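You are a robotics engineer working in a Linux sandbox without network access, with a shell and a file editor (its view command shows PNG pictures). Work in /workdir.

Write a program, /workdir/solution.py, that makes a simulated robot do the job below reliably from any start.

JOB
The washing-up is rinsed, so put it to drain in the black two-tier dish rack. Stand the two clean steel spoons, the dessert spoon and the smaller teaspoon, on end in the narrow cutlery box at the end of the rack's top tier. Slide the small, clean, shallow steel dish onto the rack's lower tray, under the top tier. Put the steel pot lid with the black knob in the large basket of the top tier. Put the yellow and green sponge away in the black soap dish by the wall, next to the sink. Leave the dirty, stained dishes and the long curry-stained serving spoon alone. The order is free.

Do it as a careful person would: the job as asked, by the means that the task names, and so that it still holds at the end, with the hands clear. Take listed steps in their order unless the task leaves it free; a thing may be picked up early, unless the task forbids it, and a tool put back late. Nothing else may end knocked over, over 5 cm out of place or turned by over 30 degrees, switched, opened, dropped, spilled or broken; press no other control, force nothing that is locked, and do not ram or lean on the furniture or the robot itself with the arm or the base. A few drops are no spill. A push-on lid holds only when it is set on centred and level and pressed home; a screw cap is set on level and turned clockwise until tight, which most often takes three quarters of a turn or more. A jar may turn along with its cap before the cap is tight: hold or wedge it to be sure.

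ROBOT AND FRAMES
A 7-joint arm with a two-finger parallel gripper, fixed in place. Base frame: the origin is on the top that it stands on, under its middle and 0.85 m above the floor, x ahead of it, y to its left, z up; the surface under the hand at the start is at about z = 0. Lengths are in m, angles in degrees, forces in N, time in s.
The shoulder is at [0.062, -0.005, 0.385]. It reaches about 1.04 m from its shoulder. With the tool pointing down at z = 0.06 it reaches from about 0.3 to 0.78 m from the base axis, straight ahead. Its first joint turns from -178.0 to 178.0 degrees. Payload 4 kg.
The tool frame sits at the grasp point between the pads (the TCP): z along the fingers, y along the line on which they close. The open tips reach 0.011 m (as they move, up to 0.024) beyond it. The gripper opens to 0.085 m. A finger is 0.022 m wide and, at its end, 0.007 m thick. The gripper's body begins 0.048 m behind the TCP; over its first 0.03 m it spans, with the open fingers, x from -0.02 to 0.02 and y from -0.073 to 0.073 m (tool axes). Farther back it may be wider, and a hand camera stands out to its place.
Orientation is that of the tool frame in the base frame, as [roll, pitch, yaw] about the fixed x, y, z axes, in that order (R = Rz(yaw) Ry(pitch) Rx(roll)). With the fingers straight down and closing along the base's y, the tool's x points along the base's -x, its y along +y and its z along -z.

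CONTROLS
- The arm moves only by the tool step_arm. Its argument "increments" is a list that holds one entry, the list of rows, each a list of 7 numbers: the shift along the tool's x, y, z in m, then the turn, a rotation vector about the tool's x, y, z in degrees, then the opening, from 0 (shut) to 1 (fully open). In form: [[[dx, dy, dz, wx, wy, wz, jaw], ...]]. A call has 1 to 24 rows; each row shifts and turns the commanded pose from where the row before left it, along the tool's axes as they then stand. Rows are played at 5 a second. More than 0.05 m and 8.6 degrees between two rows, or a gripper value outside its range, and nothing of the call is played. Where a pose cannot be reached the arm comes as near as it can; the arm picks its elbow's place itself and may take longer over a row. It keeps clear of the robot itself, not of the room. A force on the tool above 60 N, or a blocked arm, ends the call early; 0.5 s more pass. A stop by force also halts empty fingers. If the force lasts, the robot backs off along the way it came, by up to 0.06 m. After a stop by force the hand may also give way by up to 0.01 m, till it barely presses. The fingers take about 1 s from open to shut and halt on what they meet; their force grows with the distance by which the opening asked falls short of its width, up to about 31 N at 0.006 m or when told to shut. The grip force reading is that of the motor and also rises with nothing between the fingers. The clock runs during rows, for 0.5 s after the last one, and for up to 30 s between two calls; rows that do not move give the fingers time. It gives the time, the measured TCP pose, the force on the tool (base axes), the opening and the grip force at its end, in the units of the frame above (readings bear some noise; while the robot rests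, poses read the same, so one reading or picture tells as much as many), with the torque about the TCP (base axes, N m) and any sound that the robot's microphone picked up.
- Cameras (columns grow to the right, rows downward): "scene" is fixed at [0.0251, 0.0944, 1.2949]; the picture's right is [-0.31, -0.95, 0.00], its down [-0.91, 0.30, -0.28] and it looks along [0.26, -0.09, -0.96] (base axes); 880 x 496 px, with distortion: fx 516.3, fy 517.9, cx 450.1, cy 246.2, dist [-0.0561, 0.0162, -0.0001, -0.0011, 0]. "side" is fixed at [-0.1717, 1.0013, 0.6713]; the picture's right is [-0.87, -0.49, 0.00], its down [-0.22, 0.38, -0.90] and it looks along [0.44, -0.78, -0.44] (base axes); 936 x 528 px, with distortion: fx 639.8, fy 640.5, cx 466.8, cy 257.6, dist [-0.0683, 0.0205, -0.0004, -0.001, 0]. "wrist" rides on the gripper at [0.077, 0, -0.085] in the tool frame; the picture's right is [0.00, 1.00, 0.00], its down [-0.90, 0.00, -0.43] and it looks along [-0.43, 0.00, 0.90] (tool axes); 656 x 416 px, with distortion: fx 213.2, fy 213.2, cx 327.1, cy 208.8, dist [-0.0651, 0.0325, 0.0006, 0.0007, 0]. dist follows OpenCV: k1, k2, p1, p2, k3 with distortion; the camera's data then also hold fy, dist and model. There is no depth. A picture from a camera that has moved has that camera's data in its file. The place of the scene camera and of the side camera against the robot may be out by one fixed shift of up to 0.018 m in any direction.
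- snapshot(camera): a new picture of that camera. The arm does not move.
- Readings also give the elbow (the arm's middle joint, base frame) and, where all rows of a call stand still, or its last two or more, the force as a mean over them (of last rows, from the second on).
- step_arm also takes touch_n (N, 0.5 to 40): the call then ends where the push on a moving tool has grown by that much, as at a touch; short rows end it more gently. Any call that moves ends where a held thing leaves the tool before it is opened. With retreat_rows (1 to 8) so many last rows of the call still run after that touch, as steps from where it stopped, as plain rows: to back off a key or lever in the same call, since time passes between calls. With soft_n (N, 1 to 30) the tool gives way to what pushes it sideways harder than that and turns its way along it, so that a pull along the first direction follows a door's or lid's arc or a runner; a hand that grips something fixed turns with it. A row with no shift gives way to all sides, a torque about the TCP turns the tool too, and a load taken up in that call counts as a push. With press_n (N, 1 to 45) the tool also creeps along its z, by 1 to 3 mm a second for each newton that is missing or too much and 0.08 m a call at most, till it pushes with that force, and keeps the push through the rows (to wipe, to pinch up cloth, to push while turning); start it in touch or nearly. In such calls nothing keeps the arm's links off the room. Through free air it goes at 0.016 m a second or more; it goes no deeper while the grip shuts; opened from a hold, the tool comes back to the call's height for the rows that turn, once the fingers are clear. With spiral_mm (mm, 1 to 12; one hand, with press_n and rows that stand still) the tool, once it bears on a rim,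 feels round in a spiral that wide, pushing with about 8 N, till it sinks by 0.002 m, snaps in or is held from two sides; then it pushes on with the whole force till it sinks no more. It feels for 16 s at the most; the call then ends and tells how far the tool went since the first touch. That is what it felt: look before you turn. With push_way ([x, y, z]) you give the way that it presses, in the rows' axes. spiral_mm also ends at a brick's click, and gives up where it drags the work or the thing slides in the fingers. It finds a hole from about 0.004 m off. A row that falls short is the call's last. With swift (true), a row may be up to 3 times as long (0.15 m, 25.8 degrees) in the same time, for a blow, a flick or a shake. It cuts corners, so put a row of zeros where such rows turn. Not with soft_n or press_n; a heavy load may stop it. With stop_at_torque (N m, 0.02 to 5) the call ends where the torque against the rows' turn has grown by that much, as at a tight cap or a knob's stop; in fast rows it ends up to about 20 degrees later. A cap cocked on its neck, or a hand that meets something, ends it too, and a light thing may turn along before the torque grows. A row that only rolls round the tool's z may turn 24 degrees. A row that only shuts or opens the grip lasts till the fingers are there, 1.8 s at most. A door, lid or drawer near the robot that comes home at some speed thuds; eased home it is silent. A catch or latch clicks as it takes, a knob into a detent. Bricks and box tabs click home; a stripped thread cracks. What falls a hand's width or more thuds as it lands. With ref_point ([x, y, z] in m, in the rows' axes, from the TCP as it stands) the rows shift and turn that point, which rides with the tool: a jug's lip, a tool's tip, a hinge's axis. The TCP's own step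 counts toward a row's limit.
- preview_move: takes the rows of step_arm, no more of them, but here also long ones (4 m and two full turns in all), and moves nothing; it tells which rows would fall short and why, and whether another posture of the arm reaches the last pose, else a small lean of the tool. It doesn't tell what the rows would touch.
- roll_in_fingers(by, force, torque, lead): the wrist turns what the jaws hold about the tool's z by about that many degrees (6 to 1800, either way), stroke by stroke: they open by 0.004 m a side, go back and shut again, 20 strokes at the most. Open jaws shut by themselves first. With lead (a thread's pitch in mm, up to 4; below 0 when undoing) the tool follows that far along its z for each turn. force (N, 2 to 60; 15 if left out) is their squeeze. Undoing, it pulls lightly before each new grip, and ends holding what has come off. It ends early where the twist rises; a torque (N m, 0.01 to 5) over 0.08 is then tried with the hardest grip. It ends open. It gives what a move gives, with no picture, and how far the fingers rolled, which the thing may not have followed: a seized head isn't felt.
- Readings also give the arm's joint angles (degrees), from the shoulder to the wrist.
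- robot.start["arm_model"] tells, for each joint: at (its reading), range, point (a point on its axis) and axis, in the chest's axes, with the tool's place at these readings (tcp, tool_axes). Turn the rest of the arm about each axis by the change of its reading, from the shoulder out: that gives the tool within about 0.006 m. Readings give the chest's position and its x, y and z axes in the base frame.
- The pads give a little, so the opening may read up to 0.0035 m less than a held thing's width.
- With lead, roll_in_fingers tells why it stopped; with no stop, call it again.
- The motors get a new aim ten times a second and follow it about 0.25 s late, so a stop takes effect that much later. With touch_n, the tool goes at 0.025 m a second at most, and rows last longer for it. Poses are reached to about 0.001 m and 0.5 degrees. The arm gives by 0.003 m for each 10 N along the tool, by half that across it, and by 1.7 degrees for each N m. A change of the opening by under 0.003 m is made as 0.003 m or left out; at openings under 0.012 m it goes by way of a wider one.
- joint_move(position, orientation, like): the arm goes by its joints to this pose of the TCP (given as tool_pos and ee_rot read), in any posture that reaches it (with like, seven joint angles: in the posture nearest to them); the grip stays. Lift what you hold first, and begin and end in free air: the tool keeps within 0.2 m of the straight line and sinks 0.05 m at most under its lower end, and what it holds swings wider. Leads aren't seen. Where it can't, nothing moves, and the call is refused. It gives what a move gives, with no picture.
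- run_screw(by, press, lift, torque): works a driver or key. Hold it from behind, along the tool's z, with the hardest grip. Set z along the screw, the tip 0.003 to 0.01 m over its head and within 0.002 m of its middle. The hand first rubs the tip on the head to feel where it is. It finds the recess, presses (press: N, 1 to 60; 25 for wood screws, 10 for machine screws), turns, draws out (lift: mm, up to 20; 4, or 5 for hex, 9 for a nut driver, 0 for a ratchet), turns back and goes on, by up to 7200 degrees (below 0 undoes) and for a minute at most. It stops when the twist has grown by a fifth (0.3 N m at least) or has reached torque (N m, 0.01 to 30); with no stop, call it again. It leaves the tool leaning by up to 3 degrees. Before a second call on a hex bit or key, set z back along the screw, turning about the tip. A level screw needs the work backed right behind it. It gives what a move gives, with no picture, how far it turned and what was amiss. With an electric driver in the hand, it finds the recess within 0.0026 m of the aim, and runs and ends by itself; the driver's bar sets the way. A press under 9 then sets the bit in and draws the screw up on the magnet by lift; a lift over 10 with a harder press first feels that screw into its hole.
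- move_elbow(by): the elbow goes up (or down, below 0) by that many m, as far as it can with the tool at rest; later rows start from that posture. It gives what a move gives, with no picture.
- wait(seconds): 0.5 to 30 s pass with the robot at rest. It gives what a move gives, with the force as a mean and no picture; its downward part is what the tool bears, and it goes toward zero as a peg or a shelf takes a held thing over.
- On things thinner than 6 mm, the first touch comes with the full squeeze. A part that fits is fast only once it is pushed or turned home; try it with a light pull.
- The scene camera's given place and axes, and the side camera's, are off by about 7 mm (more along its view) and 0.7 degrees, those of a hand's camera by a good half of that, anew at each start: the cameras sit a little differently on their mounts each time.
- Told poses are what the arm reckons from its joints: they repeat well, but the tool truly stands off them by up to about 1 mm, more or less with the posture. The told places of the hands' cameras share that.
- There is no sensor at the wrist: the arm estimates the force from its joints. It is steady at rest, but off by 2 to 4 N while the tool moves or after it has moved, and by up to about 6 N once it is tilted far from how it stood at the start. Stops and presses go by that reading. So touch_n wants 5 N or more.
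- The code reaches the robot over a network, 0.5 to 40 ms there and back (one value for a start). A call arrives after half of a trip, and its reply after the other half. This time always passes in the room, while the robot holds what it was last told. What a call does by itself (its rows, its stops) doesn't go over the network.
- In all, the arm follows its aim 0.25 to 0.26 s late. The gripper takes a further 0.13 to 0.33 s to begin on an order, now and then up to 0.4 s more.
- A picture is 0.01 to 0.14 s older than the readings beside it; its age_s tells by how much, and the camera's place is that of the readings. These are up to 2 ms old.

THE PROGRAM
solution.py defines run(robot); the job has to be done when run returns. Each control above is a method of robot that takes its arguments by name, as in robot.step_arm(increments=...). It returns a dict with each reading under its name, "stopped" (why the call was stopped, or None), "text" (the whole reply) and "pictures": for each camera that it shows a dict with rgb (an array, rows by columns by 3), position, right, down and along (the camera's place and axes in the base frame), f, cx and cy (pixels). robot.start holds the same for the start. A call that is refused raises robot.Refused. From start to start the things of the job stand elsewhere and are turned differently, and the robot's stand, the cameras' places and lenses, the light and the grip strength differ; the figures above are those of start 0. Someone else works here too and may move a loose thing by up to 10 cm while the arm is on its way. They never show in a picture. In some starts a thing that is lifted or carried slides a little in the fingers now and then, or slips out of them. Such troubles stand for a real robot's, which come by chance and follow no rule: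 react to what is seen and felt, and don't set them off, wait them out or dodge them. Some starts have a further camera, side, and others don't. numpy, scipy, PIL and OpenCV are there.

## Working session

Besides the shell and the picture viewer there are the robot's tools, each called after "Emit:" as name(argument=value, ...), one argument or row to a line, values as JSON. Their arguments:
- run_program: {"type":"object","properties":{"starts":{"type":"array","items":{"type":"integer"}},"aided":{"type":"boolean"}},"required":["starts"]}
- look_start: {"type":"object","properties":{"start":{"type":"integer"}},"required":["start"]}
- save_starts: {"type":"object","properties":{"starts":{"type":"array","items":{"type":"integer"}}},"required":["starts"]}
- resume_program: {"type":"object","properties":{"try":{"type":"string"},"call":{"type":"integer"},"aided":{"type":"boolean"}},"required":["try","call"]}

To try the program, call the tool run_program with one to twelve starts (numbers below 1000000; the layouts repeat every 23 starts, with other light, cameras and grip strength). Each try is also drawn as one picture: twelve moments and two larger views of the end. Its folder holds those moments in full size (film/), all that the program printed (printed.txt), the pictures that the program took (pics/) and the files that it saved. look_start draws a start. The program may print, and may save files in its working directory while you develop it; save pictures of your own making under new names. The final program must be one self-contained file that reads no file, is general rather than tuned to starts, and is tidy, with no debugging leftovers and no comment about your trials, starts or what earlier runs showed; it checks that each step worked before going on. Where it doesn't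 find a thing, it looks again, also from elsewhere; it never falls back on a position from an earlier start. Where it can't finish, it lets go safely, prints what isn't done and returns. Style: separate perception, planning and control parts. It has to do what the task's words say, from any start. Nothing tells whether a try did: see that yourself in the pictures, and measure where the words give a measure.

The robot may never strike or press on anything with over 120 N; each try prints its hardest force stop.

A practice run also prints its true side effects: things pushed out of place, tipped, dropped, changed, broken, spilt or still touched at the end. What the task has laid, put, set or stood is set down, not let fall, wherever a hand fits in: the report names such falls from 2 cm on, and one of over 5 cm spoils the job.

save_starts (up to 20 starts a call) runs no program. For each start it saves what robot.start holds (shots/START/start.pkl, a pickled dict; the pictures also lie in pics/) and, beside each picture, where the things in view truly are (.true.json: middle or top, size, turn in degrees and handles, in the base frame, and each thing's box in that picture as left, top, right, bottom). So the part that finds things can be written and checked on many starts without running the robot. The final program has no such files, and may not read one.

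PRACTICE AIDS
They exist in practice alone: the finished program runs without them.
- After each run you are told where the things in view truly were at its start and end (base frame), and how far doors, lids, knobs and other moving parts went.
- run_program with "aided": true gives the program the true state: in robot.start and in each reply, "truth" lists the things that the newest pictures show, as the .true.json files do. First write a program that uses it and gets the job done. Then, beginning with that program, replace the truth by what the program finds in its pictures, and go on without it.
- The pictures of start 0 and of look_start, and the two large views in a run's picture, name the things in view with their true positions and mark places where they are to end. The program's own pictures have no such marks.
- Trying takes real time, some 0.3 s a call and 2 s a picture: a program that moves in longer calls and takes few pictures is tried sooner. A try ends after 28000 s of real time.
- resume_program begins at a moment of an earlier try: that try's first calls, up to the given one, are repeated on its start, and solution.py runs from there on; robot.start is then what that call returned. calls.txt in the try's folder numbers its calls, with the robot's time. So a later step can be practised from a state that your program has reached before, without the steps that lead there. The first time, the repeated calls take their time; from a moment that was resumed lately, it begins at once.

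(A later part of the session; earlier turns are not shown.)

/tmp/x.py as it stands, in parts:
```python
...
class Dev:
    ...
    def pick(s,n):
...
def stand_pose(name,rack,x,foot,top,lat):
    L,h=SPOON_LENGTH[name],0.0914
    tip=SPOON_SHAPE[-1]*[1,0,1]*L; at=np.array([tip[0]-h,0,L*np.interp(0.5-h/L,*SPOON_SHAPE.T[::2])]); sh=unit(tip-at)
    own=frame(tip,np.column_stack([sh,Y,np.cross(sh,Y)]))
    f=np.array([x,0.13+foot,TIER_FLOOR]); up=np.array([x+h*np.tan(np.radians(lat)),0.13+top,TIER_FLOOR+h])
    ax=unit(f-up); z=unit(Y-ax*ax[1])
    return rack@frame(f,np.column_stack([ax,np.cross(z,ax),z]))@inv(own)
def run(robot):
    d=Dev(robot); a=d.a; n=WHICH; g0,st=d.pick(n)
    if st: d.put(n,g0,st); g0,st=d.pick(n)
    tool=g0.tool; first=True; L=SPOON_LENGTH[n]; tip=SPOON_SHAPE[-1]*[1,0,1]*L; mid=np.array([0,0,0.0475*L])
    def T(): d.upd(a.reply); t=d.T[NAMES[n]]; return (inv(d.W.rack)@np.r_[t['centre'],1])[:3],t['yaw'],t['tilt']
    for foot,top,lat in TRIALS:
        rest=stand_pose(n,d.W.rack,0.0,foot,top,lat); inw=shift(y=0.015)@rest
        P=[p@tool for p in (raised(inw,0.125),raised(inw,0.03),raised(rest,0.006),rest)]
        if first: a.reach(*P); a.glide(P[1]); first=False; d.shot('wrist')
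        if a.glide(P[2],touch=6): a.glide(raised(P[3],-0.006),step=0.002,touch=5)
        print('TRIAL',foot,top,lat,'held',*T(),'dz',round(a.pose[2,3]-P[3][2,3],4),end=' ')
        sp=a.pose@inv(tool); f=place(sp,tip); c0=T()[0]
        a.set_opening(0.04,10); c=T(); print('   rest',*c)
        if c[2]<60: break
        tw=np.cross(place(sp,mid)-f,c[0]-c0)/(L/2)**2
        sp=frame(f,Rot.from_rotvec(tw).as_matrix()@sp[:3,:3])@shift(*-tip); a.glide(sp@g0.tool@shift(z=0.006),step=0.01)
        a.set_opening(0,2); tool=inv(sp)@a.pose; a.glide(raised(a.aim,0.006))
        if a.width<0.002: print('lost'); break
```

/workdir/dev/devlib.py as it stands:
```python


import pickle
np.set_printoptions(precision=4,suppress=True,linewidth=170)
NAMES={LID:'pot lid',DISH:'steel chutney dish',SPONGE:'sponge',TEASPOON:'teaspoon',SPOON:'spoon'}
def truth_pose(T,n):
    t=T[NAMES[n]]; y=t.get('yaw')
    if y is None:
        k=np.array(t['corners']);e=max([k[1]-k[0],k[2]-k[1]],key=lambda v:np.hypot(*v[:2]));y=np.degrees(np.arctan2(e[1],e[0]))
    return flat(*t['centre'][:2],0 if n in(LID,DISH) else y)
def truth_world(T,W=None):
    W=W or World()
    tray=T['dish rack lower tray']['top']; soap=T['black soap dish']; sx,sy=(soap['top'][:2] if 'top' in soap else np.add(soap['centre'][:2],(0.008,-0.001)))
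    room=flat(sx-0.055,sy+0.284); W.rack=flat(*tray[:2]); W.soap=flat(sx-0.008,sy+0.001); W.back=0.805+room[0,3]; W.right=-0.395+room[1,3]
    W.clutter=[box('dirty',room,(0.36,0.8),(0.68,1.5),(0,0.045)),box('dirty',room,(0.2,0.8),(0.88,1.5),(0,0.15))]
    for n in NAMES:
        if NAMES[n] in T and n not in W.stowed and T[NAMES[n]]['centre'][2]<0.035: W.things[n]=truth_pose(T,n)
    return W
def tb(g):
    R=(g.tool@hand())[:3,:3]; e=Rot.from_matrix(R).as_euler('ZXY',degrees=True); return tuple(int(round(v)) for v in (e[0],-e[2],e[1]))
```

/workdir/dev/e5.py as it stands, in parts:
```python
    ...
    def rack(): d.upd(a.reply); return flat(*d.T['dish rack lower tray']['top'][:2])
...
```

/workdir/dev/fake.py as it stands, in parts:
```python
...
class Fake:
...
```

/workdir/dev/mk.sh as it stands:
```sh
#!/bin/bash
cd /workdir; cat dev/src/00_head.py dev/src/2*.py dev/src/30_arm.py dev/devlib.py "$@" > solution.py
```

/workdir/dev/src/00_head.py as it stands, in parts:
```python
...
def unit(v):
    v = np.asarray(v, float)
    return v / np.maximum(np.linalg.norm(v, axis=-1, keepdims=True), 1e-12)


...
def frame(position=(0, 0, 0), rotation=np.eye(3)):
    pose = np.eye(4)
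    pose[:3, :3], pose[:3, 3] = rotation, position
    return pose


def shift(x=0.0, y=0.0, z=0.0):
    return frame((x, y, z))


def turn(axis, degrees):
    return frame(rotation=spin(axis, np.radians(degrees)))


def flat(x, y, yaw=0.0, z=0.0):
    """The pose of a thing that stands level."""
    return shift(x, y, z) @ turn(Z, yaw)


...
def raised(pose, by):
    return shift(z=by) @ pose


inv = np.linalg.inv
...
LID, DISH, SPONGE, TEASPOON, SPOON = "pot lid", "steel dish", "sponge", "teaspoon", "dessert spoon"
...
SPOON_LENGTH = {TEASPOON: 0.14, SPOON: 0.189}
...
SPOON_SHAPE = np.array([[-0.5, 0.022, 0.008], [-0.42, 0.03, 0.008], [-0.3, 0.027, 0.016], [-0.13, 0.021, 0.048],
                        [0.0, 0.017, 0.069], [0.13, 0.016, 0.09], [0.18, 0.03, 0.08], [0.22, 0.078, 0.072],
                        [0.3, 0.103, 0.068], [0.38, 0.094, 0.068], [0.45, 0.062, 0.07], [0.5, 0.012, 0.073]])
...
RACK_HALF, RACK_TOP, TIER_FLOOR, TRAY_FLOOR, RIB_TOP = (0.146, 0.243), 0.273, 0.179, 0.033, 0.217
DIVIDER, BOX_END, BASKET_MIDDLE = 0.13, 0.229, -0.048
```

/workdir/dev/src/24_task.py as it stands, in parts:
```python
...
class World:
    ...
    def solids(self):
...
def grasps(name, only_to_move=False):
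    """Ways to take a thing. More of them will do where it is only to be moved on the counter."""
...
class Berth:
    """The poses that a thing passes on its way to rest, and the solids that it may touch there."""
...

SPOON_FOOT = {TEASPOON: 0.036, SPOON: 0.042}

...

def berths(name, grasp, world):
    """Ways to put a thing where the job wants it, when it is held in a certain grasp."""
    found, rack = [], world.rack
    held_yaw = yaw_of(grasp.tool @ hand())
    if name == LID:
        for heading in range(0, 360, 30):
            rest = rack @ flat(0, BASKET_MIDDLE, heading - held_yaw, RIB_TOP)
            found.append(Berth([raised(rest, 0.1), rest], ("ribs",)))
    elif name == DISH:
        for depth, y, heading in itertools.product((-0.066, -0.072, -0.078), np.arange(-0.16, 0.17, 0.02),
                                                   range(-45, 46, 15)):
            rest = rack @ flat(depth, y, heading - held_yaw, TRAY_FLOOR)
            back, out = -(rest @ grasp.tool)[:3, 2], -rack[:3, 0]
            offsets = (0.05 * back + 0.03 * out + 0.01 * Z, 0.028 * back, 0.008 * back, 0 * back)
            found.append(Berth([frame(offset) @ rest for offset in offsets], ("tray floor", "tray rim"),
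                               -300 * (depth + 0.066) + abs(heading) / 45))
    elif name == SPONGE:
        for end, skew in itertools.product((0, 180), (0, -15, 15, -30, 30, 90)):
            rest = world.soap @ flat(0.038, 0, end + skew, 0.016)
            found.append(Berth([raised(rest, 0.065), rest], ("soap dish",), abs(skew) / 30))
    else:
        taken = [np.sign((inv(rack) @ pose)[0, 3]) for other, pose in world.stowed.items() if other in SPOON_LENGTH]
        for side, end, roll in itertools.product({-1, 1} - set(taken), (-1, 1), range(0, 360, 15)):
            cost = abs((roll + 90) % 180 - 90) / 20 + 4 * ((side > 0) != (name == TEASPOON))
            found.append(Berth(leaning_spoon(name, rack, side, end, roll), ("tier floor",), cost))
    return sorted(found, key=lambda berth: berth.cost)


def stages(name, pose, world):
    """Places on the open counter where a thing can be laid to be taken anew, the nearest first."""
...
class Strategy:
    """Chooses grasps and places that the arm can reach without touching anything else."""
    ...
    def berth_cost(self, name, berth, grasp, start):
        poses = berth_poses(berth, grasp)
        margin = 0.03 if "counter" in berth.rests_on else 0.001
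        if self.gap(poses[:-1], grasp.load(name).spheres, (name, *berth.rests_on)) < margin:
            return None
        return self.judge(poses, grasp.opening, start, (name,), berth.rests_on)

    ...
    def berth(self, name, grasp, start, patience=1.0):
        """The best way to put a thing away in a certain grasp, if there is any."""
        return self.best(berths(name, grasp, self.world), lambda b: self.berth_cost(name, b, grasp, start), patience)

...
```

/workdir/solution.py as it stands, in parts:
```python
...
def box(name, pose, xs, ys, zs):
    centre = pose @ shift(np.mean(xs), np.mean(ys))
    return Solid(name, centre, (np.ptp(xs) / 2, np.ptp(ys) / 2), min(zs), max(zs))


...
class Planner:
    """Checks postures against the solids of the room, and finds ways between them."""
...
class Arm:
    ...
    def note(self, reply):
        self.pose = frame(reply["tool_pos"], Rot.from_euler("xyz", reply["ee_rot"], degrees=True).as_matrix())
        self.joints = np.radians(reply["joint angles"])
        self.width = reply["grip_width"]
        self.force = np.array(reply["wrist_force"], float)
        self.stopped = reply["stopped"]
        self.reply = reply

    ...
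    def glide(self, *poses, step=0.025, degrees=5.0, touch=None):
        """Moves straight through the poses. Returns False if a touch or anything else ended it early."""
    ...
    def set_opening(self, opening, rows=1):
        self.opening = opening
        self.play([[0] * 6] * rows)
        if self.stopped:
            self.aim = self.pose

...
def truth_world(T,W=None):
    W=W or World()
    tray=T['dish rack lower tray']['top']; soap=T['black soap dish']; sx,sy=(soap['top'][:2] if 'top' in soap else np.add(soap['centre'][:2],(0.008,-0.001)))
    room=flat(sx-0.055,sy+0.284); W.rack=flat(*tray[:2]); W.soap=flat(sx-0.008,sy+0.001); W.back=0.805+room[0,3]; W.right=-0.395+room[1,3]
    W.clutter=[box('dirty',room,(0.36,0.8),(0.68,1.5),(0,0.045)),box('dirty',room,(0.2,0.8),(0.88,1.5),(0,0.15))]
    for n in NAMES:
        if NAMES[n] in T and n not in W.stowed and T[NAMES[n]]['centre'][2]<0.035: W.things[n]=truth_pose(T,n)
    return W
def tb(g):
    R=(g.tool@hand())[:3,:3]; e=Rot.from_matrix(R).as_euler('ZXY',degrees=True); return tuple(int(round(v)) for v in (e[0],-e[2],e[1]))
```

```bash
cd /workdir; python - <<'EOF'
import re
p='dev/src/24_task.py'; s=open(p).read()
a=s.index('SPOON_FOOT = '); b=s.index('def berths(')
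s=s[:a]+'''SPOON_LEAN = {TEASPOON: 15.0, SPOON: 12.0}
SPOON_SPOTS = {TEASPOON: (0.06, 0.085, 0.035), SPOON: (-0.05, -0.025, -0.075)}


def leaning_spoon(name, rack, x):
    """The way of a spoon into the cutlery box. It stands on its bowl and leans squarely across the box
    with its back on the divider, steeply enough for its foot not to slide."""
    length, height = SPOON_LENGTH[name], DIVIDER_TOP - TIER_FLOOR
    tip = SPOON_SHAPE[-1] * [1, 0, 1] * length
    at_rim = np.array([tip[0] - height, 0, length * np.interp(0.5 - height / length, *SPOON_SHAPE.T[::2])])
    shaft = unit(tip - at_rim)
    own = frame(tip, np.column_stack([shaft, Y, np.cross(shaft, Y)]))
    foot = 0.001 + height * np.tan(np.radians(SPOON_LEAN[name]))
    lean = np.degrees(np.arctan2(foot - 0.006, height))
    rest = rack @ flat(x, DIVIDER + foot, 90, TIER_FLOOR) @ turn(Y, 90 - lean) @ inv(own)
    inward = frame(0.018 * rack[:3, 1]) @ rest
    return [raised(inward, height + 0.03), raised(inward, 0.03), raised(rest, 0.012), rest]


'''+s[b:]
a=s.index('        taken = [np.sign'); b=s.index('    return sorted(found, key=lambda berth: berth.cost)\n\n\ndef stages')
s=s[:a]+'''        for cost, x in enumerate(SPOON_SPOTS[name]):
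            found.append(Berth(leaning_spoon(name, rack, x), ("tier floor",), cost))
'''+s[b:]
open(p,'w').write(s)
p='dev/src/00_head.py'; s=open(p).read()
s=s.replace("DIVIDER, BOX_END, BASKET_MIDDLE = 0.13, 0.229, -0.048","DIVIDER, DIVIDER_TOP, BOX_END, BASKET_MIDDLE = 0.13, 0.2704, 0.229, -0.048")
open(p,'w').write(s)
EOF
cat > dev/t5.py <<'EOF'
import sys,time; sys.path.insert(0,'dev')
M={}; exec(open('solution.py').read(),M); globals().update(M)
from fake import Fake
for i in range(23):
    r=Fake(i,M); T={t['name']:t for t in r.start['truth']}; W=truth_world(T); W.things={}; W.stowed={LID:W.rack@flat(0,BASKET_MIDDLE,0,0.222)}; P=Planner(r.K); S=Strategy(P,W); P.solids=W.solids()
    o=[]
    for n in (TEASPOON,SPOON):
        for g in sorted([g for g in grasps(n) if tb(g)[2]==0],key=tb):
            o.append(''.join('#' if S.berth_cost(n,b,g,r.q) is not None else '.' for b in berths(n,g,W)))
        o.append('|')
    print(i,W.rack[:2,3],*o)
print([tb(g) for g in sorted([g for g in grasps(n) if tb(g)[2]==0],key=tb)])
EOF
dev/mk.sh; python dev/t5.py; cat dev/fake.py dev/a1.py
```

```text
0 [ 0.581 -0.138] ... ### ... ... ### ... | ### ### ... ... ### ... |
1 [ 0.543 -0.188] ... ### ... ... ### ... | ### ### ... ... ### ... |
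2 [ 0.578 -0.138] ... ### ... ... ### ... | ### ### ... ... ### ... |
3 [ 0.596 -0.138] ... ### ... ... ### ... | ### ### ... ... ### ... |
4 [ 0.586 -0.138] ... ### ... ... ### ... | ### ### ... ... ### ... |
5 [ 0.593 -0.138] ... ### ... ... ### ... | ### ### ... ... ### ... |
6 [ 0.582 -0.188] ... ### ... ... ### ... | ### ### ... ... ### ... |
7 [ 0.58  -0.138] ... ### ... ... ### ... | ### ### ... ... ### ... |
8 [ 0.599 -0.188] ... ### ... ... ### ... | ### ### ... ... ### ... |
9 [ 0.577 -0.188] ... ### ... ... ### ... | ### ### ... ... ### ... |
10 [ 0.596 -0.138] ... ### ... ... ### ... | ### ### ... ... ### ... |
11 [ 0.531 -0.188] ... ### ... ... ### ... | ### ### ... ... ### ... |
12 [ 0.579 -0.188] ... ### ... ... ### ... | ### ### ... ... ### ... |
13 [ 0.597 -0.188] ... ### ... ... ### ... | ### ### ... ... ### ... |
14 [ 0.603 -0.188] ... ### ... ... ### ... | ### ### ... ... ### ... |
15 [ 0.547 -0.188] ... ### ... ... ### ... | ### ### ... ... ### ... |
16 [ 0.593 -0.188] ... ### ... ... ### ... | ### ### ... ... ### ... |
17 [ 0.648 -0.138] ... ..# ... ... ..# ... | ### ### ... ... ### ... |
18 [ 0.546 -0.138] ... ### ... ... ### ... | ### ### ... ... ### ... |
19 [ 0.584 -0.138] ... ### ... ... ### ... | ### ### ... ... ### ... |
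20 [ 0.593 -0.138] ... ### ... ... ### ... | ### ### ... ... ### ... |
21 [ 0.61  -0.138] ... ### ... ... ### ... | ### ### ... ... ### ... |
22 [ 0.591 -0.138] ... ### ... ... ### ... | ### ### ... ... ### ... |
[(0, 10, 0), (0, 20, 0), (0, 30, 0), (0, 40, 0), (180, -45, 0), (180, -35, 0)]
"""kinematic stand-in for the robot: dry runs of planning code"""
import pickle,json,numpy as np,sys,time
from scipy.spatial.transform import Rotation as Rot
class Fake:
    class Refused(Exception): pass
    def __init__(s,i,M):
        s.M=M; s.start=pickle.load(open(f'/workdir/shots/{i}/start.pkl','rb')); T={}
        for c in s.start['pictures']:
            for t in json.load(open(f'/workdir/shots/{i}/pics/000_{c}.true.json'))['things']: T[t['name']]=t
        s.start['truth']=list(T.values()); s.K=M['Kinematics'](s.start); s.q=np.radians(s.start['joint angles']); s.w=0.085; s.t=0; s.verbose=True
    def rep(s):
        p=s.K.pose(s.q)
        return dict(tool_pos=list(np.round(p[:3,3],4)),ee_rot=list(np.round(Rot.from_matrix(p[:3,:3]).as_euler('xyz',degrees=True),2)),grip_width=s.w,gripper_force=0,wrist_force=[0,0,0],torque=[0,0,0],stopped=None,time=round(s.t,1),truth=s.start['truth'],**{'joint angles':list(np.degrees(s.q))})
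    def joint_move(s,position,orientation,like):
        d=np.abs(np.array(like)-np.degrees(s.q)).max(); s.t+=0.9+d/20; s.q=np.radians(like)
        if s.verbose: print('   jm',np.round(position,2),np.round(like),'travel',round(d))
        return s.rep()
    def step_arm(s,increments,**k):
        p=s.K.pose(s.q)
        for r in increments[0]:
            p=p@s.M['frame'](r[:3],Rot.from_rotvec(r[3:6],degrees=True).as_matrix()); q,m=s.K.follow(s.q,p,4); s.q=q[0]; s.w=r[6]*0.085; s.t+=0.2
            if m[0]>0.002 or s.K.slack(s.q)<0: print('   !! short',m,np.degrees(s.q).round())
        s.t+=0.5; return s.rep()
    def snapshot(s,camera): return dict(s.rep(),pictures=s.start['pictures'])
if __name__=='__main__':
    import os; M={}; exec(compile(open('/workdir/solution.py').read(),'solution.py','exec'),M); os.chdir('/tmp')
    for i in sys.argv[1:]:
        t=time.time(); r=Fake(int(i),M); M['run'](r); print('start',i,'cpu',round(time.time()-t,1),'sim',round(r.t))
GRIP_WIDTH = {LID: (0.015, 0.045), DISH: (0.0005, 0.015), SPONGE: (0.02, 0.06), TEASPOON: (0.0012, 0.015), SPOON: (0.002, 0.015)}
class Dev:
    def __init__(s,robot):
        s.r=robot; s.K=Kinematics(robot.start); s.P=Planner(s.K); s.a=Arm(robot,s.P); s.shots=[]; s.T={}
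        s.upd(robot.start); s.W=truth_world(s.T); s.P.solids=s.W.solids(); s.S=Strategy(s.P,s.W)
    def upd(s,o):
        for t in o.get('truth') or []: s.T[t['name']]=dict(t,at=o.get('time',-1))
    def sync(s): truth_world(s.T,s.W); s.P.solids=s.W.solids()
    def shot(s,cam='wrist',tag=''):
        o=s.r.snapshot(camera=cam); s.upd(o)
        s.shots.append(dict(pic=o['pictures'][cam],tag=tag,cam=cam,pose=s.a.pose.copy(),truth=o.get('truth'),w=s.a.width)); return o
    def say(s,tag,n=None):
        o=s.a.reply; s.upd(o); x=''
        if n:
            t=s.T[NAMES[n]]; x=f"| {t['centre']} inhand {np.round(place(inv(s.a.pose),t['centre'])*1000).astype(int)} yaw {t.get('yaw')} tilt {t.get('tilt')}"+('' if t['at']>=o['time'] else ' OLD')
        print(f"{tag:9s} t{o['time']:.0f}",o['tool_pos'],'F',o['wrist_force'],'w',o['grip_width'],o['gripper_force'],(o['stopped'] or '')[:40],o.get('sound',''),x)
    def dump(s): pickle.dump(s.shots,open('shots.pkl','wb'))
    def pick(s,n):
        a=s.a
        for k in range(3):
            s.sync(); g,st=s.S.plan(n,a.joints); pose=s.W.things[n]
            print(n,'grasp',tb(g),'stage' if st else '')
            hover,grip=pick_poses(n,pose,g)
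            a.reach(hover,grip); s.shot('wrist','hover '+n); s.sync()
            if np.abs(s.W.things[n]-pose)[:3,3].max()<0.003: break
            print('MOVED',pose[:2,3],s.W.things[n][:2,3])
        a.opening=g.opening
        if n in SPOON_LENGTH:
            a.glide(raised(grip,0.008),touch=6); a.glide(raised(grip,-0.006),step=0.002,touch=5); s.say('touch')
            print('   touch dz',(a.pose[2,3]-grip[2,3]).round(4)); a.glide(raised(a.pose,0.0008))
        else: a.glide(grip,touch=6)
        s.say('at',n); a.set_opening(g.closed,2); s.say('shut',n)
        del s.W.things[n]; s.P.solids=s.W.solids(); a.load=g.load(n)
        a.glide(hover,step=0.015); s.shot('wrist','held '+n); s.say('lifted',n)
        return g,st
    def put(s,n,g,b):
        a=s.a; poses=berth_poses(b,g); rest=poses[-2]
        r=inv(s.W.rack)@b.way[-1]; print('   berth',r[:3,3],'tool z',rest[:3,2].round(2))
        a.reach(*poses); s.say('above',n)
        ok=a.glide(*poses[1:-2],raised(rest,0.006),touch=6); s.say('near',n)
        if ok: a.glide(raised(rest,-0.01),step=0.002,touch=5); s.say('touch',n)
        print('   dz',(a.pose[2,3]-rest[2,3]).round(4)); a.glide(raised(a.pose,0.001))
        s.shot('wrist','down '+n)
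        a.set_opening(g.opening,3); a.load=Load(); s.say('open',n)
        a.glide(a.aim@shift(z=-0.045),step=0.01); s.say('back',n)
        if n==DISH: a.glide(poses[0],step=0.01)
        s.shot('wrist','after '+n); s.say('after',n)
    def do(s,n):
        for k in range(3):
            g,st=s.pick(n)
            s.put(n,g,st or (b:=s.S.berth(n,g,s.a.joints)))
            if st is None:
                s.W.stowed[n]=b.way[-1]; s.P.solids=s.W.solids(); return
def run(robot):
    d=Dev(robot)
    try:
        for n in (LID,DISH,SPONGE,TEASPOON,SPOON): d.do(n)
    finally: d.dump()
```

```bash
cd /workdir; python - <<'EOF'
p='dev/e7.py'; s=open(p).read()
s=s.replace("a.set_opening(0.04,10); c=T(); print('   rest',*c)","a.set_opening(0.04,10); c=T(); print('   rest',*c,end=' '); a.note(robot.wait(seconds=10)); c=T(); print('  later',*c)")
open(p,'w').write(s)
EOF
(cat dev/devcls.py; echo "Dev.QUIET=True;WHICH=SPOON;TRIALS=[(.020,.006,0),(.016,.006,0),(.020,.006,2),(.020,.006,-2),(.020,.006,4),(.020,.006,-4),(.024,.006,0),(.024,.006,4),(.020,.006,6),(.028,.006,0),(.032,.006,0),(.036,.006,0)]"; cat dev/e7.py) > /tmp/x.py; dev/mk.sh /tmp/x.py; python -c "import ast;ast.parse(open('solution.py').read())"
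```

```text
(no output)
```

Emit:
run_program(
  starts=[0],
  aided=true,
)

```text
start 0: the program ran to its end; ended at 47 s after 19 calls; force stops 0; side effects: none; picture: runs/017_start0/film.png
truly, at the start (base frame, m): spoon middle [0.293, 0.274, 0.009], turned 179.0 degrees; dish rack cutlery box top [0.581, 0.039, 0.179], turned 180.0 degrees; teaspoon middle [0.446, 0.535, 0.007], turned -144.0 degrees; steel chutney dish middle [0.241, 0.405, 0.015], turned 68.0 degrees; dish rack lower tray top [0.581, -0.138, 0.033], turned 180.0 degrees; pot lid middle [0.624, 0.311, 0.028], turned 101.0 degrees; dish rack top basket top [0.581, -0.186, 0.179], turned 180.0 degrees; sponge middle [0.7, 0.509, 0.016]; black soap dish top [0.055, -0.284, 0.004], turned 180.0 degrees; canister middle [0.65, 0.43, 0.773], turned -97.0 degrees
truly, at the end (base frame, m): spoon middle [0.583, 0.016, 0.248], turned 93.0 degrees; dish rack cutlery box top [0.581, 0.039, 0.179], turned 180.0 degrees; teaspoon middle [0.446, 0.535, 0.007], turned -144.0 degrees; steel chutney dish middle [0.241, 0.405, 0.015], turned 68.0 degrees; dish rack lower tray top [0.581, -0.138, 0.033], turned 180.0 degrees; pot lid middle [0.624, 0.311, 0.028], turned 101.0 degrees; dish rack top basket top [0.581, -0.186, 0.179], turned 180.0 degrees; sponge middle [0.7, 0.509, 0.016]; black soap dish top [0.055, -0.284, 0.004], turned 180.0 degrees; dish rack middle [0.581, -0.138, 0.138], turned 180.0 degrees; drying mat middle [0.527, -0.133, 0.002], turned -180.0 degrees
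dessert spoon grasp (0, 20, 0) 
   touch dz -0.0007
   width 0.0107 None
TRIAL 0.02 0.006 0 held [0.    0.132 0.272] 91.0 81 dz 0.0014    rest [0.002 0.154 0.248] 93.0 48   later [0.002 0.154 0.248] 93.0 48
```

```bash
cd /workdir; python - <<'EOF'
p='dev/e7.py'; s=open(p).read()
s=s.replace("        print('TRIAL'","        a.glide(raised(a.pose,0.001))\n        print('TRIAL'")
open(p,'w').write(s)
EOF
(cat dev/devcls.py; echo "Dev.QUIET=True;WHICH=SPOON;TRIALS=[(.013,.004,0),(.013,.007,0),(.013,.004,2),(.013,.004,-2),(.013,.004,4),(.015,.004,0),(.015,.007,0),(.017,.004,0),(.017,.004,3),(.017,.007,0),(.019,.004,0),(.021,.004,0),(.023,.004,0)]"; cat dev/e7.py) > /tmp/x.py; dev/mk.sh /tmp/x.py; python -c "import ast;ast.parse(open('solution.py').read())"
```

```text
(no output)
```

Emit:
run_program(
  starts=[0],
  aided=true,
)

```text
start 0: the program ran to its end; ended at 50 s after 18 calls; force stops 0; side effects: none; picture: runs/018_start0/film.png
truly, at the start (base frame, m): spoon middle [0.293, 0.274, 0.009], turned 179.0 degrees; dish rack cutlery box top [0.581, 0.039, 0.179], turned 180.0 degrees; teaspoon middle [0.446, 0.535, 0.007], turned -144.0 degrees; steel chutney dish middle [0.241, 0.405, 0.015], turned 68.0 degrees; dish rack lower tray top [0.581, -0.138, 0.033], turned 180.0 degrees; pot lid middle [0.624, 0.311, 0.028], turned 101.0 degrees; dish rack top basket top [0.581, -0.186, 0.179], turned 180.0 degrees; sponge middle [0.7, 0.509, 0.016]; black soap dish top [0.055, -0.284, 0.004], turned 180.0 degrees; canister middle [0.65, 0.43, 0.773], turned -97.0 degrees
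truly, at the end (base frame, m): spoon middle [0.583, 0.016, 0.248], turned 92.0 degrees; dish rack cutlery box top [0.581, 0.039, 0.179], turned 180.0 degrees; teaspoon middle [0.446, 0.535, 0.007], turned -144.0 degrees; steel chutney dish middle [0.241, 0.405, 0.015], turned 68.0 degrees; dish rack lower tray top [0.581, -0.138, 0.033], turned 180.0 degrees; pot lid middle [0.624, 0.311, 0.028], turned 101.0 degrees; dish rack top basket top [0.581, -0.186, 0.179], turned 180.0 degrees; sponge middle [0.7, 0.509, 0.016]; black soap dish top [0.055, -0.284, 0.004], turned 180.0 degrees; dish rack middle [0.581, -0.138, 0.138], turned 180.0 degrees; drying mat middle [0.527, -0.133, 0.002], turned 180.0 degrees
dessert spoon grasp (0, 20, 0) 
   touch dz -0.0007
   width 0.0107 None
TRIAL 0.013 0.004 0 held [0.    0.132 0.273] 90.0 82 dz 0.0006    rest [0.002 0.154 0.248] 92.0 48   later [0.002 0.154 0.248] 92.0 48
```

```bash
cd /workdir; cat runs/018_start0/calls.txt | cut -c1-260; ls runs/018_start0/film runs/018_start0/pics
```

```text
1 5.8 s joint_move
2 10.0 s joint_move
3 10.0 s snapshot
4 13.0 s step_arm
5 14.8 s step_arm
6 16.4 s step_arm
7 17.9 s step_arm
8 17.9 s snapshot
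9 22.9 s joint_move
10 28.2 s joint_move
11 30.1 s joint_move
12 31.4 s step_arm
13 31.4 s snapshot
14 33.1 s step_arm
15 35.2 s step_arm
16 35.9 s step_arm
17 39.2 s step_arm
18 49.8 s wait
runs/018_start0/film:
00_0s.png
01_6s.png
02_6s.png
03_13s.png
04_23s.png
05_23s.png
06_28s.png
07_28s.png
08_35s.png
09_50s.png
10_50s.png
11_50s.png

runs/018_start0/pics:
000_scene.json
000_scene.png
000_side.json
000_side.png
000_wrist.json
000_wrist.png
004_wrist.json
004_wrist.png
010_wrist.json
010_wrist.png
017_wrist.json
017_wrist.png
```

View /workdir/runs/018_start0/film.png

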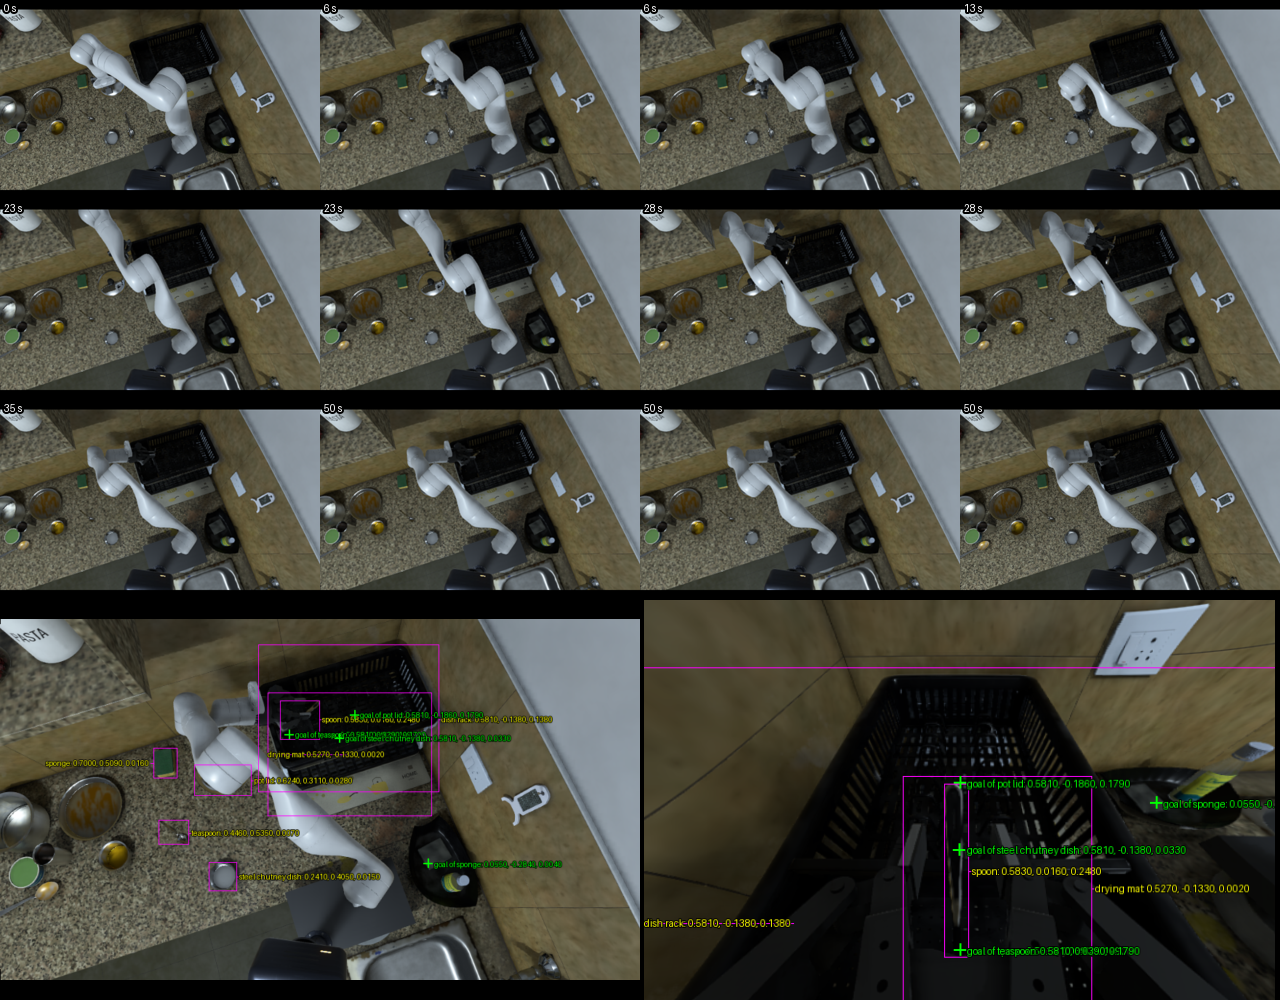

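```bash
cd /workdir; cat dev/e6.py; for r in 010 011 012 013 014 015; do echo == $r; tail -n 12 runs/${r}_start0/printed.txt | cut -c1-170; done
```

```text
def stand_pose(name,rack,side,end,fx,fy,top,roll):
    L,h=SPOON_LENGTH[name],RACK_TOP-TIER_FLOOR
    tip=SPOON_SHAPE[0]*[1,0,1]*L; at=np.array([tip[0]+h,0,L*np.interp(-0.5+h/L,*SPOON_SHAPE.T[::2])]); sh=unit(tip-at)
    own=frame(tip,np.column_stack([sh,-Y,np.cross(sh,-Y)]))
    c=np.array([side*0.1286,0.229 if end>0 else 0.130,TIER_FLOOR]); foot=c-[side*fx,end*fy,0]; up=c-[side*top,end*top,-h]
    x=unit(foot-up); d=unit([-side,-end,0]); z=unit(d-x*(d@x))
    return rack@frame(foot,np.column_stack([x,np.cross(z,x),z]))@turn(X,roll)@inv(own)
def run(robot):
    d=Dev(robot); a=d.a; n=SPOON; pose=d.W.things[n]
    tool=pinch((0.11*0.189,0,0.016),hand(180,30),0.014); g=Grasp(tool,0.024,0)
    for k in range(3):
        pose=d.W.things[n]; hover,grip=pick_poses(n,pose,g); a.reach(hover,grip); d.shot('wrist'); d.sync()
        if np.abs(pose-d.W.things[n]).max()<0.003: break
    a.opening=0.024; a.glide(grip,touch=6); a.set_opening(0,2); a.glide(hover); d.shot('wrist'); d.say('lifted',n)
    del d.W.things[n]; d.P.solids=d.W.solids(); a.load=g.load(n); first=True
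    def T(): d.upd(a.reply); t=d.T['spoon']; return (inv(d.W.rack)@np.r_[t['centre'],1])[:3],t['yaw'],t['tilt']
    for side,end,fx,fy,top,roll in TRIALS:
        rest=stand_pose(n,d.W.rack,side,end,fx,fy,top,roll); inw=frame(0.01*unit([-side,-end,0]))@rest
        P=[p@tool for p in (raised(inw,0.125),raised(inw,0.03),raised(rest,0.006),rest)]
        if first: a.reach(*P); a.glide(P[1]); first=False
        if a.glide(P[2],touch=6): a.glide(raised(P[3],-0.006),step=0.002,touch=5)
        print('TRIAL',fx,fy,'held',*T(),'dz',(a.pose[:3,3]-P[3][:3,3]).round(4))
        foot=place(a.pose@inv(tool),(-0.0945,0,0.0015)); R0=(a.pose@inv(tool))[:3,:3]; c0=T()[0]
        a.set_opening(0.024,8); c=T(); print('   rest',*c)
        if c[0][2]<0.255: break
        tw=np.cross(place(a.pose@inv(tool),(0,0,0.009))-foot,c[0]-c0)/0.0945**2
        sp=frame(foot,Rot.from_rotvec(tw).as_matrix()@R0)@shift(0.0945,0,-0.0015); a.glide(sp@tool,touch=6)
        a.set_opening(0,2); tool=inv(sp)@a.pose; a.glide(raised(a.aim,0.006))
        if a.width<0.002: print('lost'); break
== 010
dessert spoon grasp (0, 30, 0) 
touch     t15 [0.3371, 0.2732, 0.0265] F [-3.0, -3.2, 0.8] w 0.0218 0.1 stopped in row 7: the force on the tool   
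   touch dz -0.0006
at        t16 [0.3371, 0.273, 0.0275] F [-3.1, -2.7, -0.2] w 0.0218 0.0   | [0.293, 0.274, 0.009] inhand [-29   0  38] yaw 179.0 tilt 0
shut      t17 [0.3371, 0.273, 0.0275] F [-3.0, -2.8, -0.1] w 0.0107 31.3   | [0.293, 0.274, 0.009] inhand [-29   0  38] yaw 179.0 tilt 0
lifted    t18 [0.3367, 0.273, 0.0969] F [-2.0, -2.0, -0.8] w 0.0107 31.3   | [0.293, 0.274, 0.078] inhand [-28   0  38] yaw 179.0 tilt 0
TRIAL 1 -1 0.026 0.026 0.009 0
touch     t31 [0.6987, 0.0032, 0.3171] F [0.3, -1.1, 2.4] w 0.0107 32.0 stopped in row 7: the force on the tool   | [0.704, -0.002, 0.27] inhand [-29   0  38] yaw 136.0 t
   dz [ 0.0007 -0.0004  0.0004]
open      t34 [0.6982, 0.0031, 0.3177] F [0.7, -0.9, 1.2] w 0.0303 0.1   | [0.652, 0.033, 0.233] inhand [-98  12  20] yaw 146.0 tilt 36
   rel [0.071 0.171 0.233]
== 011
teaspoon grasp (180, 0, 0) stage
   touch dz -0.0008
   berth [-0.171  0.583  0.   ] tool z [ 0.  0. -1.]
   dz 0.0005
teaspoon grasp (0, 30, 0) 
   touch dz -0.0008
TRIAL 1 -1 0.022 0.022 0.011 0
   held [0.409, 0.443, 0.007] -175.0 0 dz [-0.0002 -0.0002 -0.0064]
   rel [-0.172  0.581  0.007] -175.0 0
== 012
TRIAL 1 -1 0.042 0.042 0.011 0
   held [0.702, 0.001, 0.246] 132.0 76 dz [ 0.0008 -0.0003 -0.0068]
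   rel [0.121 0.139 0.246] 132.0 76
TRIAL 1 -1 0.046 0.046 0.011 0
   held [0.702, 0.001, 0.246] 132.0 76 dz [ 0.0005  0.0002 -0.0076]
   rel [0.121 0.139 0.246] 132.0 76
TRIAL 1 -1 0.05 0.05 0.011 0
   held [0.702, 0.001, 0.246] 132.0 76 dz [ 0.0006  0.0002 -0.0077]
   rel [0.121 0.139 0.246] 132.0 76
TRIAL 1 -1 0.055 0.055 0.011 0
   held [0.702, 0.001, 0.246] 132.0 76 dz [ 0.0006 -0.0003 -0.0071]
   rel [0.121 0.139 0.246] 132.0 76
== 013
teaspoon grasp (180, 0, 0) stage
   touch dz -0.0007
   width 0.0078 None
   berth [-0.171  0.583  0.   ] tool z [ 0.  0. -1.]
   dz -0.0007
teaspoon grasp (0, 30, 0) 
   touch dz -0.0007
   width 0.0089 None
TRIAL 1 -1 0.026 0.026 0.009 0
   held [0.696, 0.007, 0.247] 134.0 77 dz [ 0.0005 -0.0002 -0.0014]
   rel [0.119 0.14  0.245] 135.0 73
lost
== 014
lifted    t15 [0.2652, 0.2739, 0.0983] F [0.6, -0.7, -0.8] w 0.0 24.9   | [0.338, 0.21, 0.009] inhand [-19 -63 114] yaw 165.0 tilt 14
TRIAL 0.016 0.011 held [-0.243  0.348  0.009] 165.0 14 dz [ 0.0002  0.0003 -0.0062]
   rest [-0.243  0.348  0.009] 165.0 14
== 015
lifted    t15 [0.2651, 0.2743, 0.0984] F [0.4, -0.5, -0.3] w 0.0067 30.4   | [0.291, 0.274, 0.08] inhand [-13   0  29] yaw 179.0 tilt 4
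TRIAL 0.016 0.011 held [0.124 0.136 0.273] -33.0 78 dz [ 0.0005  0.     -0.0018]
   rest [0.138 0.14  0.273] -12.0 35
TRIAL 0.019 0.014 held [0.134 0.12  0.278] -56.0 91 dz [-0.0006  0.0006 -0.0052]
   rest [0.147 0.123 0.269] -35.0 33
lost
```

```bash
cd /workdir; python - <<'EOF'
p='dev/e7.py'; s=open(p).read()
s=s.replace("L,h=SPOON_LENGTH[name],0.0914","L,h=SPOON_LENGTH[name],0.094").replace("0.13+foot","0.229-foot").replace("0.13+top","0.229-top").replace("inw=shift(y=0.015)@rest","inw=shift(y=-0.015)@rest").replace("d.W.rack,0.0,foot","d.W.rack,-0.03,foot")
s=s.replace("    d=Dev(robot); a=d.a; n=WHICH; g0,st=d.pick(n)\n","    d=Dev(robot); a=d.a; n=WHICH\n    d.S.plan=lambda n,q:([g for g in grasps(n) if tb(g)==(0,30,0)][0],None)\n    g0,st=d.pick(n)\n")
open('dev/e8.py','w').write(s)
EOF
(cat dev/devcls.py; echo "Dev.QUIET=True;WHICH=SPOON;TRIALS=[(.020,.005,0),(.020,.008,0),(.020,.005,1),(.020,.005,-1),(.020,.005,2),(.020,.005,-2),(.020,.005,3),(.020,.005,-3),(.020,.005,5),(.023,.005,0),(.023,.005,3),(.026,.005,0),(.026,.008,0),(.029,.005,0),(.032,.005,0),(.035,.005,0)]"; cat dev/e8.py) > /tmp/x.py; dev/mk.sh /tmp/x.py; python dev/fake.py 0 2>&1 | head -12
```

```text
dessert spoon grasp (0, 30, 0) 
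   jm [0.44 0.22 0.33] [ 16.  27. -15.  88.   1.  72. 110.] travel 31
   jm [0.34 0.27 0.1 ] [ 32.  54.   0.  93. -18.  60. -20.] travel 129
   touch dz -0.006
   width 0.0 None
   jm [0.53 0.2  0.4 ] [  52.   51.   13.   54.   37.  108. -110.] travel 90
   jm [0.56 0.14 0.44] [  47.   52.   13.   53.   46.  111. -116.] travel 9
   jm [0.55 0.09 0.44] [  43.   51.   13.   59.   48.  111. -121.] travel 6
TRIAL 0.02 0.005 0 held [-0.288  0.412  0.009] 179.0 0 dz -0.005    rest [-0.288  0.412  0.009] 179.0 0 Traceback (most recent call last):
  File "/workdir/dev/fake.py", line 28, in <module>
    t=time.time(); r=Fake(int(i),M); M['run'](r); print('start',i,'cpu',round(time.time()-t,1),'sim',round(r.t))
                                     ~~~~~~~~^^^
```

Emit:
run_program(
  starts=[0],
  aided=true,
)

```text
start 0: the program ran to its end; ended at 67 s after 26 calls; force stops 0; side effects: none; picture: runs/019_start0/film.png
truly, at the start (base frame, m): spoon middle [0.293, 0.274, 0.009], turned 179.0 degrees; dish rack cutlery box top [0.581, 0.039, 0.179], turned 180.0 degrees; teaspoon middle [0.446, 0.535, 0.007], turned -144.0 degrees; steel chutney dish middle [0.241, 0.405, 0.015], turned 68.0 degrees; dish rack lower tray top [0.581, -0.138, 0.033], turned 180.0 degrees; pot lid middle [0.624, 0.311, 0.028], turned 101.0 degrees; dish rack top basket top [0.581, -0.186, 0.179], turned 180.0 degrees; sponge middle [0.7, 0.509, 0.016]; black soap dish top [0.055, -0.284, 0.004], turned 180.0 degrees; canister middle [0.65, 0.43, 0.773], turned -97.0 degrees
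truly, at the end (base frame, m): spoon middle [0.548, 0.01, 0.251], turned 88.0 degrees; dish rack cutlery box top [0.581, 0.039, 0.179], turned -180.0 degrees; teaspoon middle [0.446, 0.535, 0.007], turned -144.0 degrees; steel chutney dish middle [0.241, 0.405, 0.015], turned 68.0 degrees; dish rack lower tray top [0.581, -0.138, 0.033], turned -180.0 degrees; pot lid middle [0.624, 0.311, 0.028], turned 101.0 degrees; dish rack top basket top [0.581, -0.186, 0.179], turned -180.0 degrees; sponge middle [0.7, 0.509, 0.016]; black soap dish top [0.055, -0.284, 0.004], turned 180.0 degrees; dish rack middle [0.581, -0.138, 0.138], turned -180.0 degrees; drying mat middle [0.527, -0.133, 0.002], turned 180.0 degrees
dessert spoon grasp (0, 30, 0) 
   touch dz -0.0005
   width 0.0107 None
TRIAL 0.02 0.005 0 held [-0.03   0.221  0.274] -91.0 100 dz 0.0012    rest [-0.031  0.223  0.273] -89.0 100   later [-0.031  0.223  0.273] -89.0 100
TRIAL 0.02 0.008 0 held [-0.03   0.217  0.274] -93.0 97 dz 0.002    rest [-0.033  0.148  0.251] 88.0 51   later [-0.033  0.148  0.251] 88.0 51
```

```bash
cd /workdir; (cat dev/devcls.py; echo "Dev.QUIET=True;WHICH=SPOON;TRIALS=[(.024,.005,0),(.024,.005,1),(.024,.005,-1),(.024,.005,2),(.024,.005,-2),(.024,.005,3),(.024,.005,-3),(.024,.005,4.5),(.027,.005,0),(.027,.009,0),(.027,.005,3),(.030,.005,0),(.030,.009,0),(.033,.005,0),(.033,.009,0),(.036,.005,0),(.04,.005,0)]"; cat dev/e8.py) > /tmp/x.py; dev/mk.sh /tmp/x.py
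```

```text
(no output)
```

Emit:
run_program(
  starts=[0],
  aided=true,
)

```text
start 0: the program ran to its end; ended at 188 s after 73 calls; force stops 0; side effects: none; picture: runs/020_start0/film.png
truly, at the start (base frame, m): spoon middle [0.293, 0.274, 0.009], turned 179.0 degrees; dish rack cutlery box top [0.581, 0.039, 0.179], turned 180.0 degrees; teaspoon middle [0.446, 0.535, 0.007], turned -144.0 degrees; steel chutney dish middle [0.241, 0.405, 0.015], turned 68.0 degrees; dish rack lower tray top [0.581, -0.138, 0.033], turned 180.0 degrees; pot lid middle [0.624, 0.311, 0.028], turned 101.0 degrees; dish rack top basket top [0.581, -0.186, 0.179], turned 180.0 degrees; sponge middle [0.7, 0.509, 0.016]; black soap dish top [0.055, -0.284, 0.004], turned 180.0 degrees; canister middle [0.65, 0.43, 0.773], turned -97.0 degrees
truly, at the end (base frame, m): spoon middle [0.615, 0.032, 0.188], turned 156.0 degrees; dish rack cutlery box top [0.581, 0.039, 0.179], turned -180.0 degrees; teaspoon middle [0.446, 0.535, 0.007], turned -144.0 degrees; steel chutney dish middle [0.241, 0.405, 0.015], turned 68.0 degrees; dish rack lower tray top [0.581, -0.138, 0.033], turned -180.0 degrees; pot lid middle [0.624, 0.311, 0.028], turned 101.0 degrees; dish rack top basket top [0.581, -0.186, 0.179], turned -180.0 degrees; sponge middle [0.7, 0.509, 0.016]; black soap dish top [0.055, -0.284, 0.004], turned 180.0 degrees; dish rack middle [0.581, -0.138, 0.138], turned -180.0 degrees; drying mat middle [0.527, -0.133, 0.002], turned -180.0 degrees
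dessert spoon grasp (0, 30, 0) 
   touch dz -0.0006
   width 0.0107 None
TRIAL 0.024 0.005 0 held [-0.029  0.221  0.273] -90.0 102 dz 0.0011    rest [-0.03   0.223  0.272] -89.0 103   later [-0.03   0.223  0.272] -89.0 103
TRIAL 0.024 0.005 1 held [-0.029  0.22   0.273] -94.0 102 dz 0.0018    rest [-0.031  0.223  0.272] -90.0 103   later [-0.031  0.223  0.272] -90.0 103
TRIAL 0.024 0.005 -1 held [-0.032  0.221  0.273] -89.0 101 dz 0.0025    rest [-0.031  0.223  0.273] -90.0 101   later [-0.031  0.223  0.273] -90.0 101
TRIAL 0.024 0.005 2 held [-0.028  0.221  0.274] -103.0 100 dz 0.0032    rest [-0.031  0.223  0.273] -90.0 101   later [-0.031  0.223  0.273] -90.0 101
TRIAL 0.024 0.005 -2 held [-0.034  0.221  0.274] -82.0 99 dz 0.0035    rest [-0.031  0.222  0.273] -91.0 100   later [-0.031  0.222  0.273] -91.0 100
TRIAL 0.024 0.005 3 held [-0.025  0.22   0.274] -111.0 99 dz 0.004    rest [-0.026  0.223  0.273] -107.0 100   later [-0.026  0.223  0.273] -107.0 100
TRIAL 0.024 0.005 -3 held [-0.036  0.22   0.274] -73.0 98 dz 0.0044    rest [-0.032  0.222  0.273] -91.0 99   later [-0.032  0.222  0.273] -91.0 99
TRIAL 0.024 0.005 4.5 held [-0.023  0.22   0.274] -124.0 98 dz 0.0052    rest [0.038 0.174 0.198] 156.0 23   later [0.034 0.17  0.188] 156.0 14
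```

```bash
cd /workdir; cat runs/020_start0/printed.txt
```

```text
dessert spoon grasp (0, 30, 0) 
   touch dz -0.0006
   width 0.0107 None
TRIAL 0.024 0.005 0 held [-0.029  0.221  0.273] -90.0 102 dz 0.0011    rest [-0.03   0.223  0.272] -89.0 103   later [-0.03   0.223  0.272] -89.0 103
TRIAL 0.024 0.005 1 held [-0.029  0.22   0.273] -94.0 102 dz 0.0018    rest [-0.031  0.223  0.272] -90.0 103   later [-0.031  0.223  0.272] -90.0 103
TRIAL 0.024 0.005 -1 held [-0.032  0.221  0.273] -89.0 101 dz 0.0025    rest [-0.031  0.223  0.273] -90.0 101   later [-0.031  0.223  0.273] -90.0 101
TRIAL 0.024 0.005 2 held [-0.028  0.221  0.274] -103.0 100 dz 0.0032    rest [-0.031  0.223  0.273] -90.0 101   later [-0.031  0.223  0.273] -90.0 101
TRIAL 0.024 0.005 -2 held [-0.034  0.221  0.274] -82.0 99 dz 0.0035    rest [-0.031  0.222  0.273] -91.0 100   later [-0.031  0.222  0.273] -91.0 100
TRIAL 0.024 0.005 3 held [-0.025  0.22   0.274] -111.0 99 dz 0.004    rest [-0.026  0.223  0.273] -107.0 100   later [-0.026  0.223  0.273] -107.0 100
TRIAL 0.024 0.005 -3 held [-0.036  0.22   0.274] -73.0 98 dz 0.0044    rest [-0.032  0.222  0.273] -91.0 99   later [-0.032  0.222  0.273] -91.0 99
TRIAL 0.024 0.005 4.5 held [-0.023  0.22   0.274] -124.0 98 dz 0.0052    rest [0.038 0.174 0.198] 156.0 23   later [0.034 0.17  0.188] 156.0 14
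```

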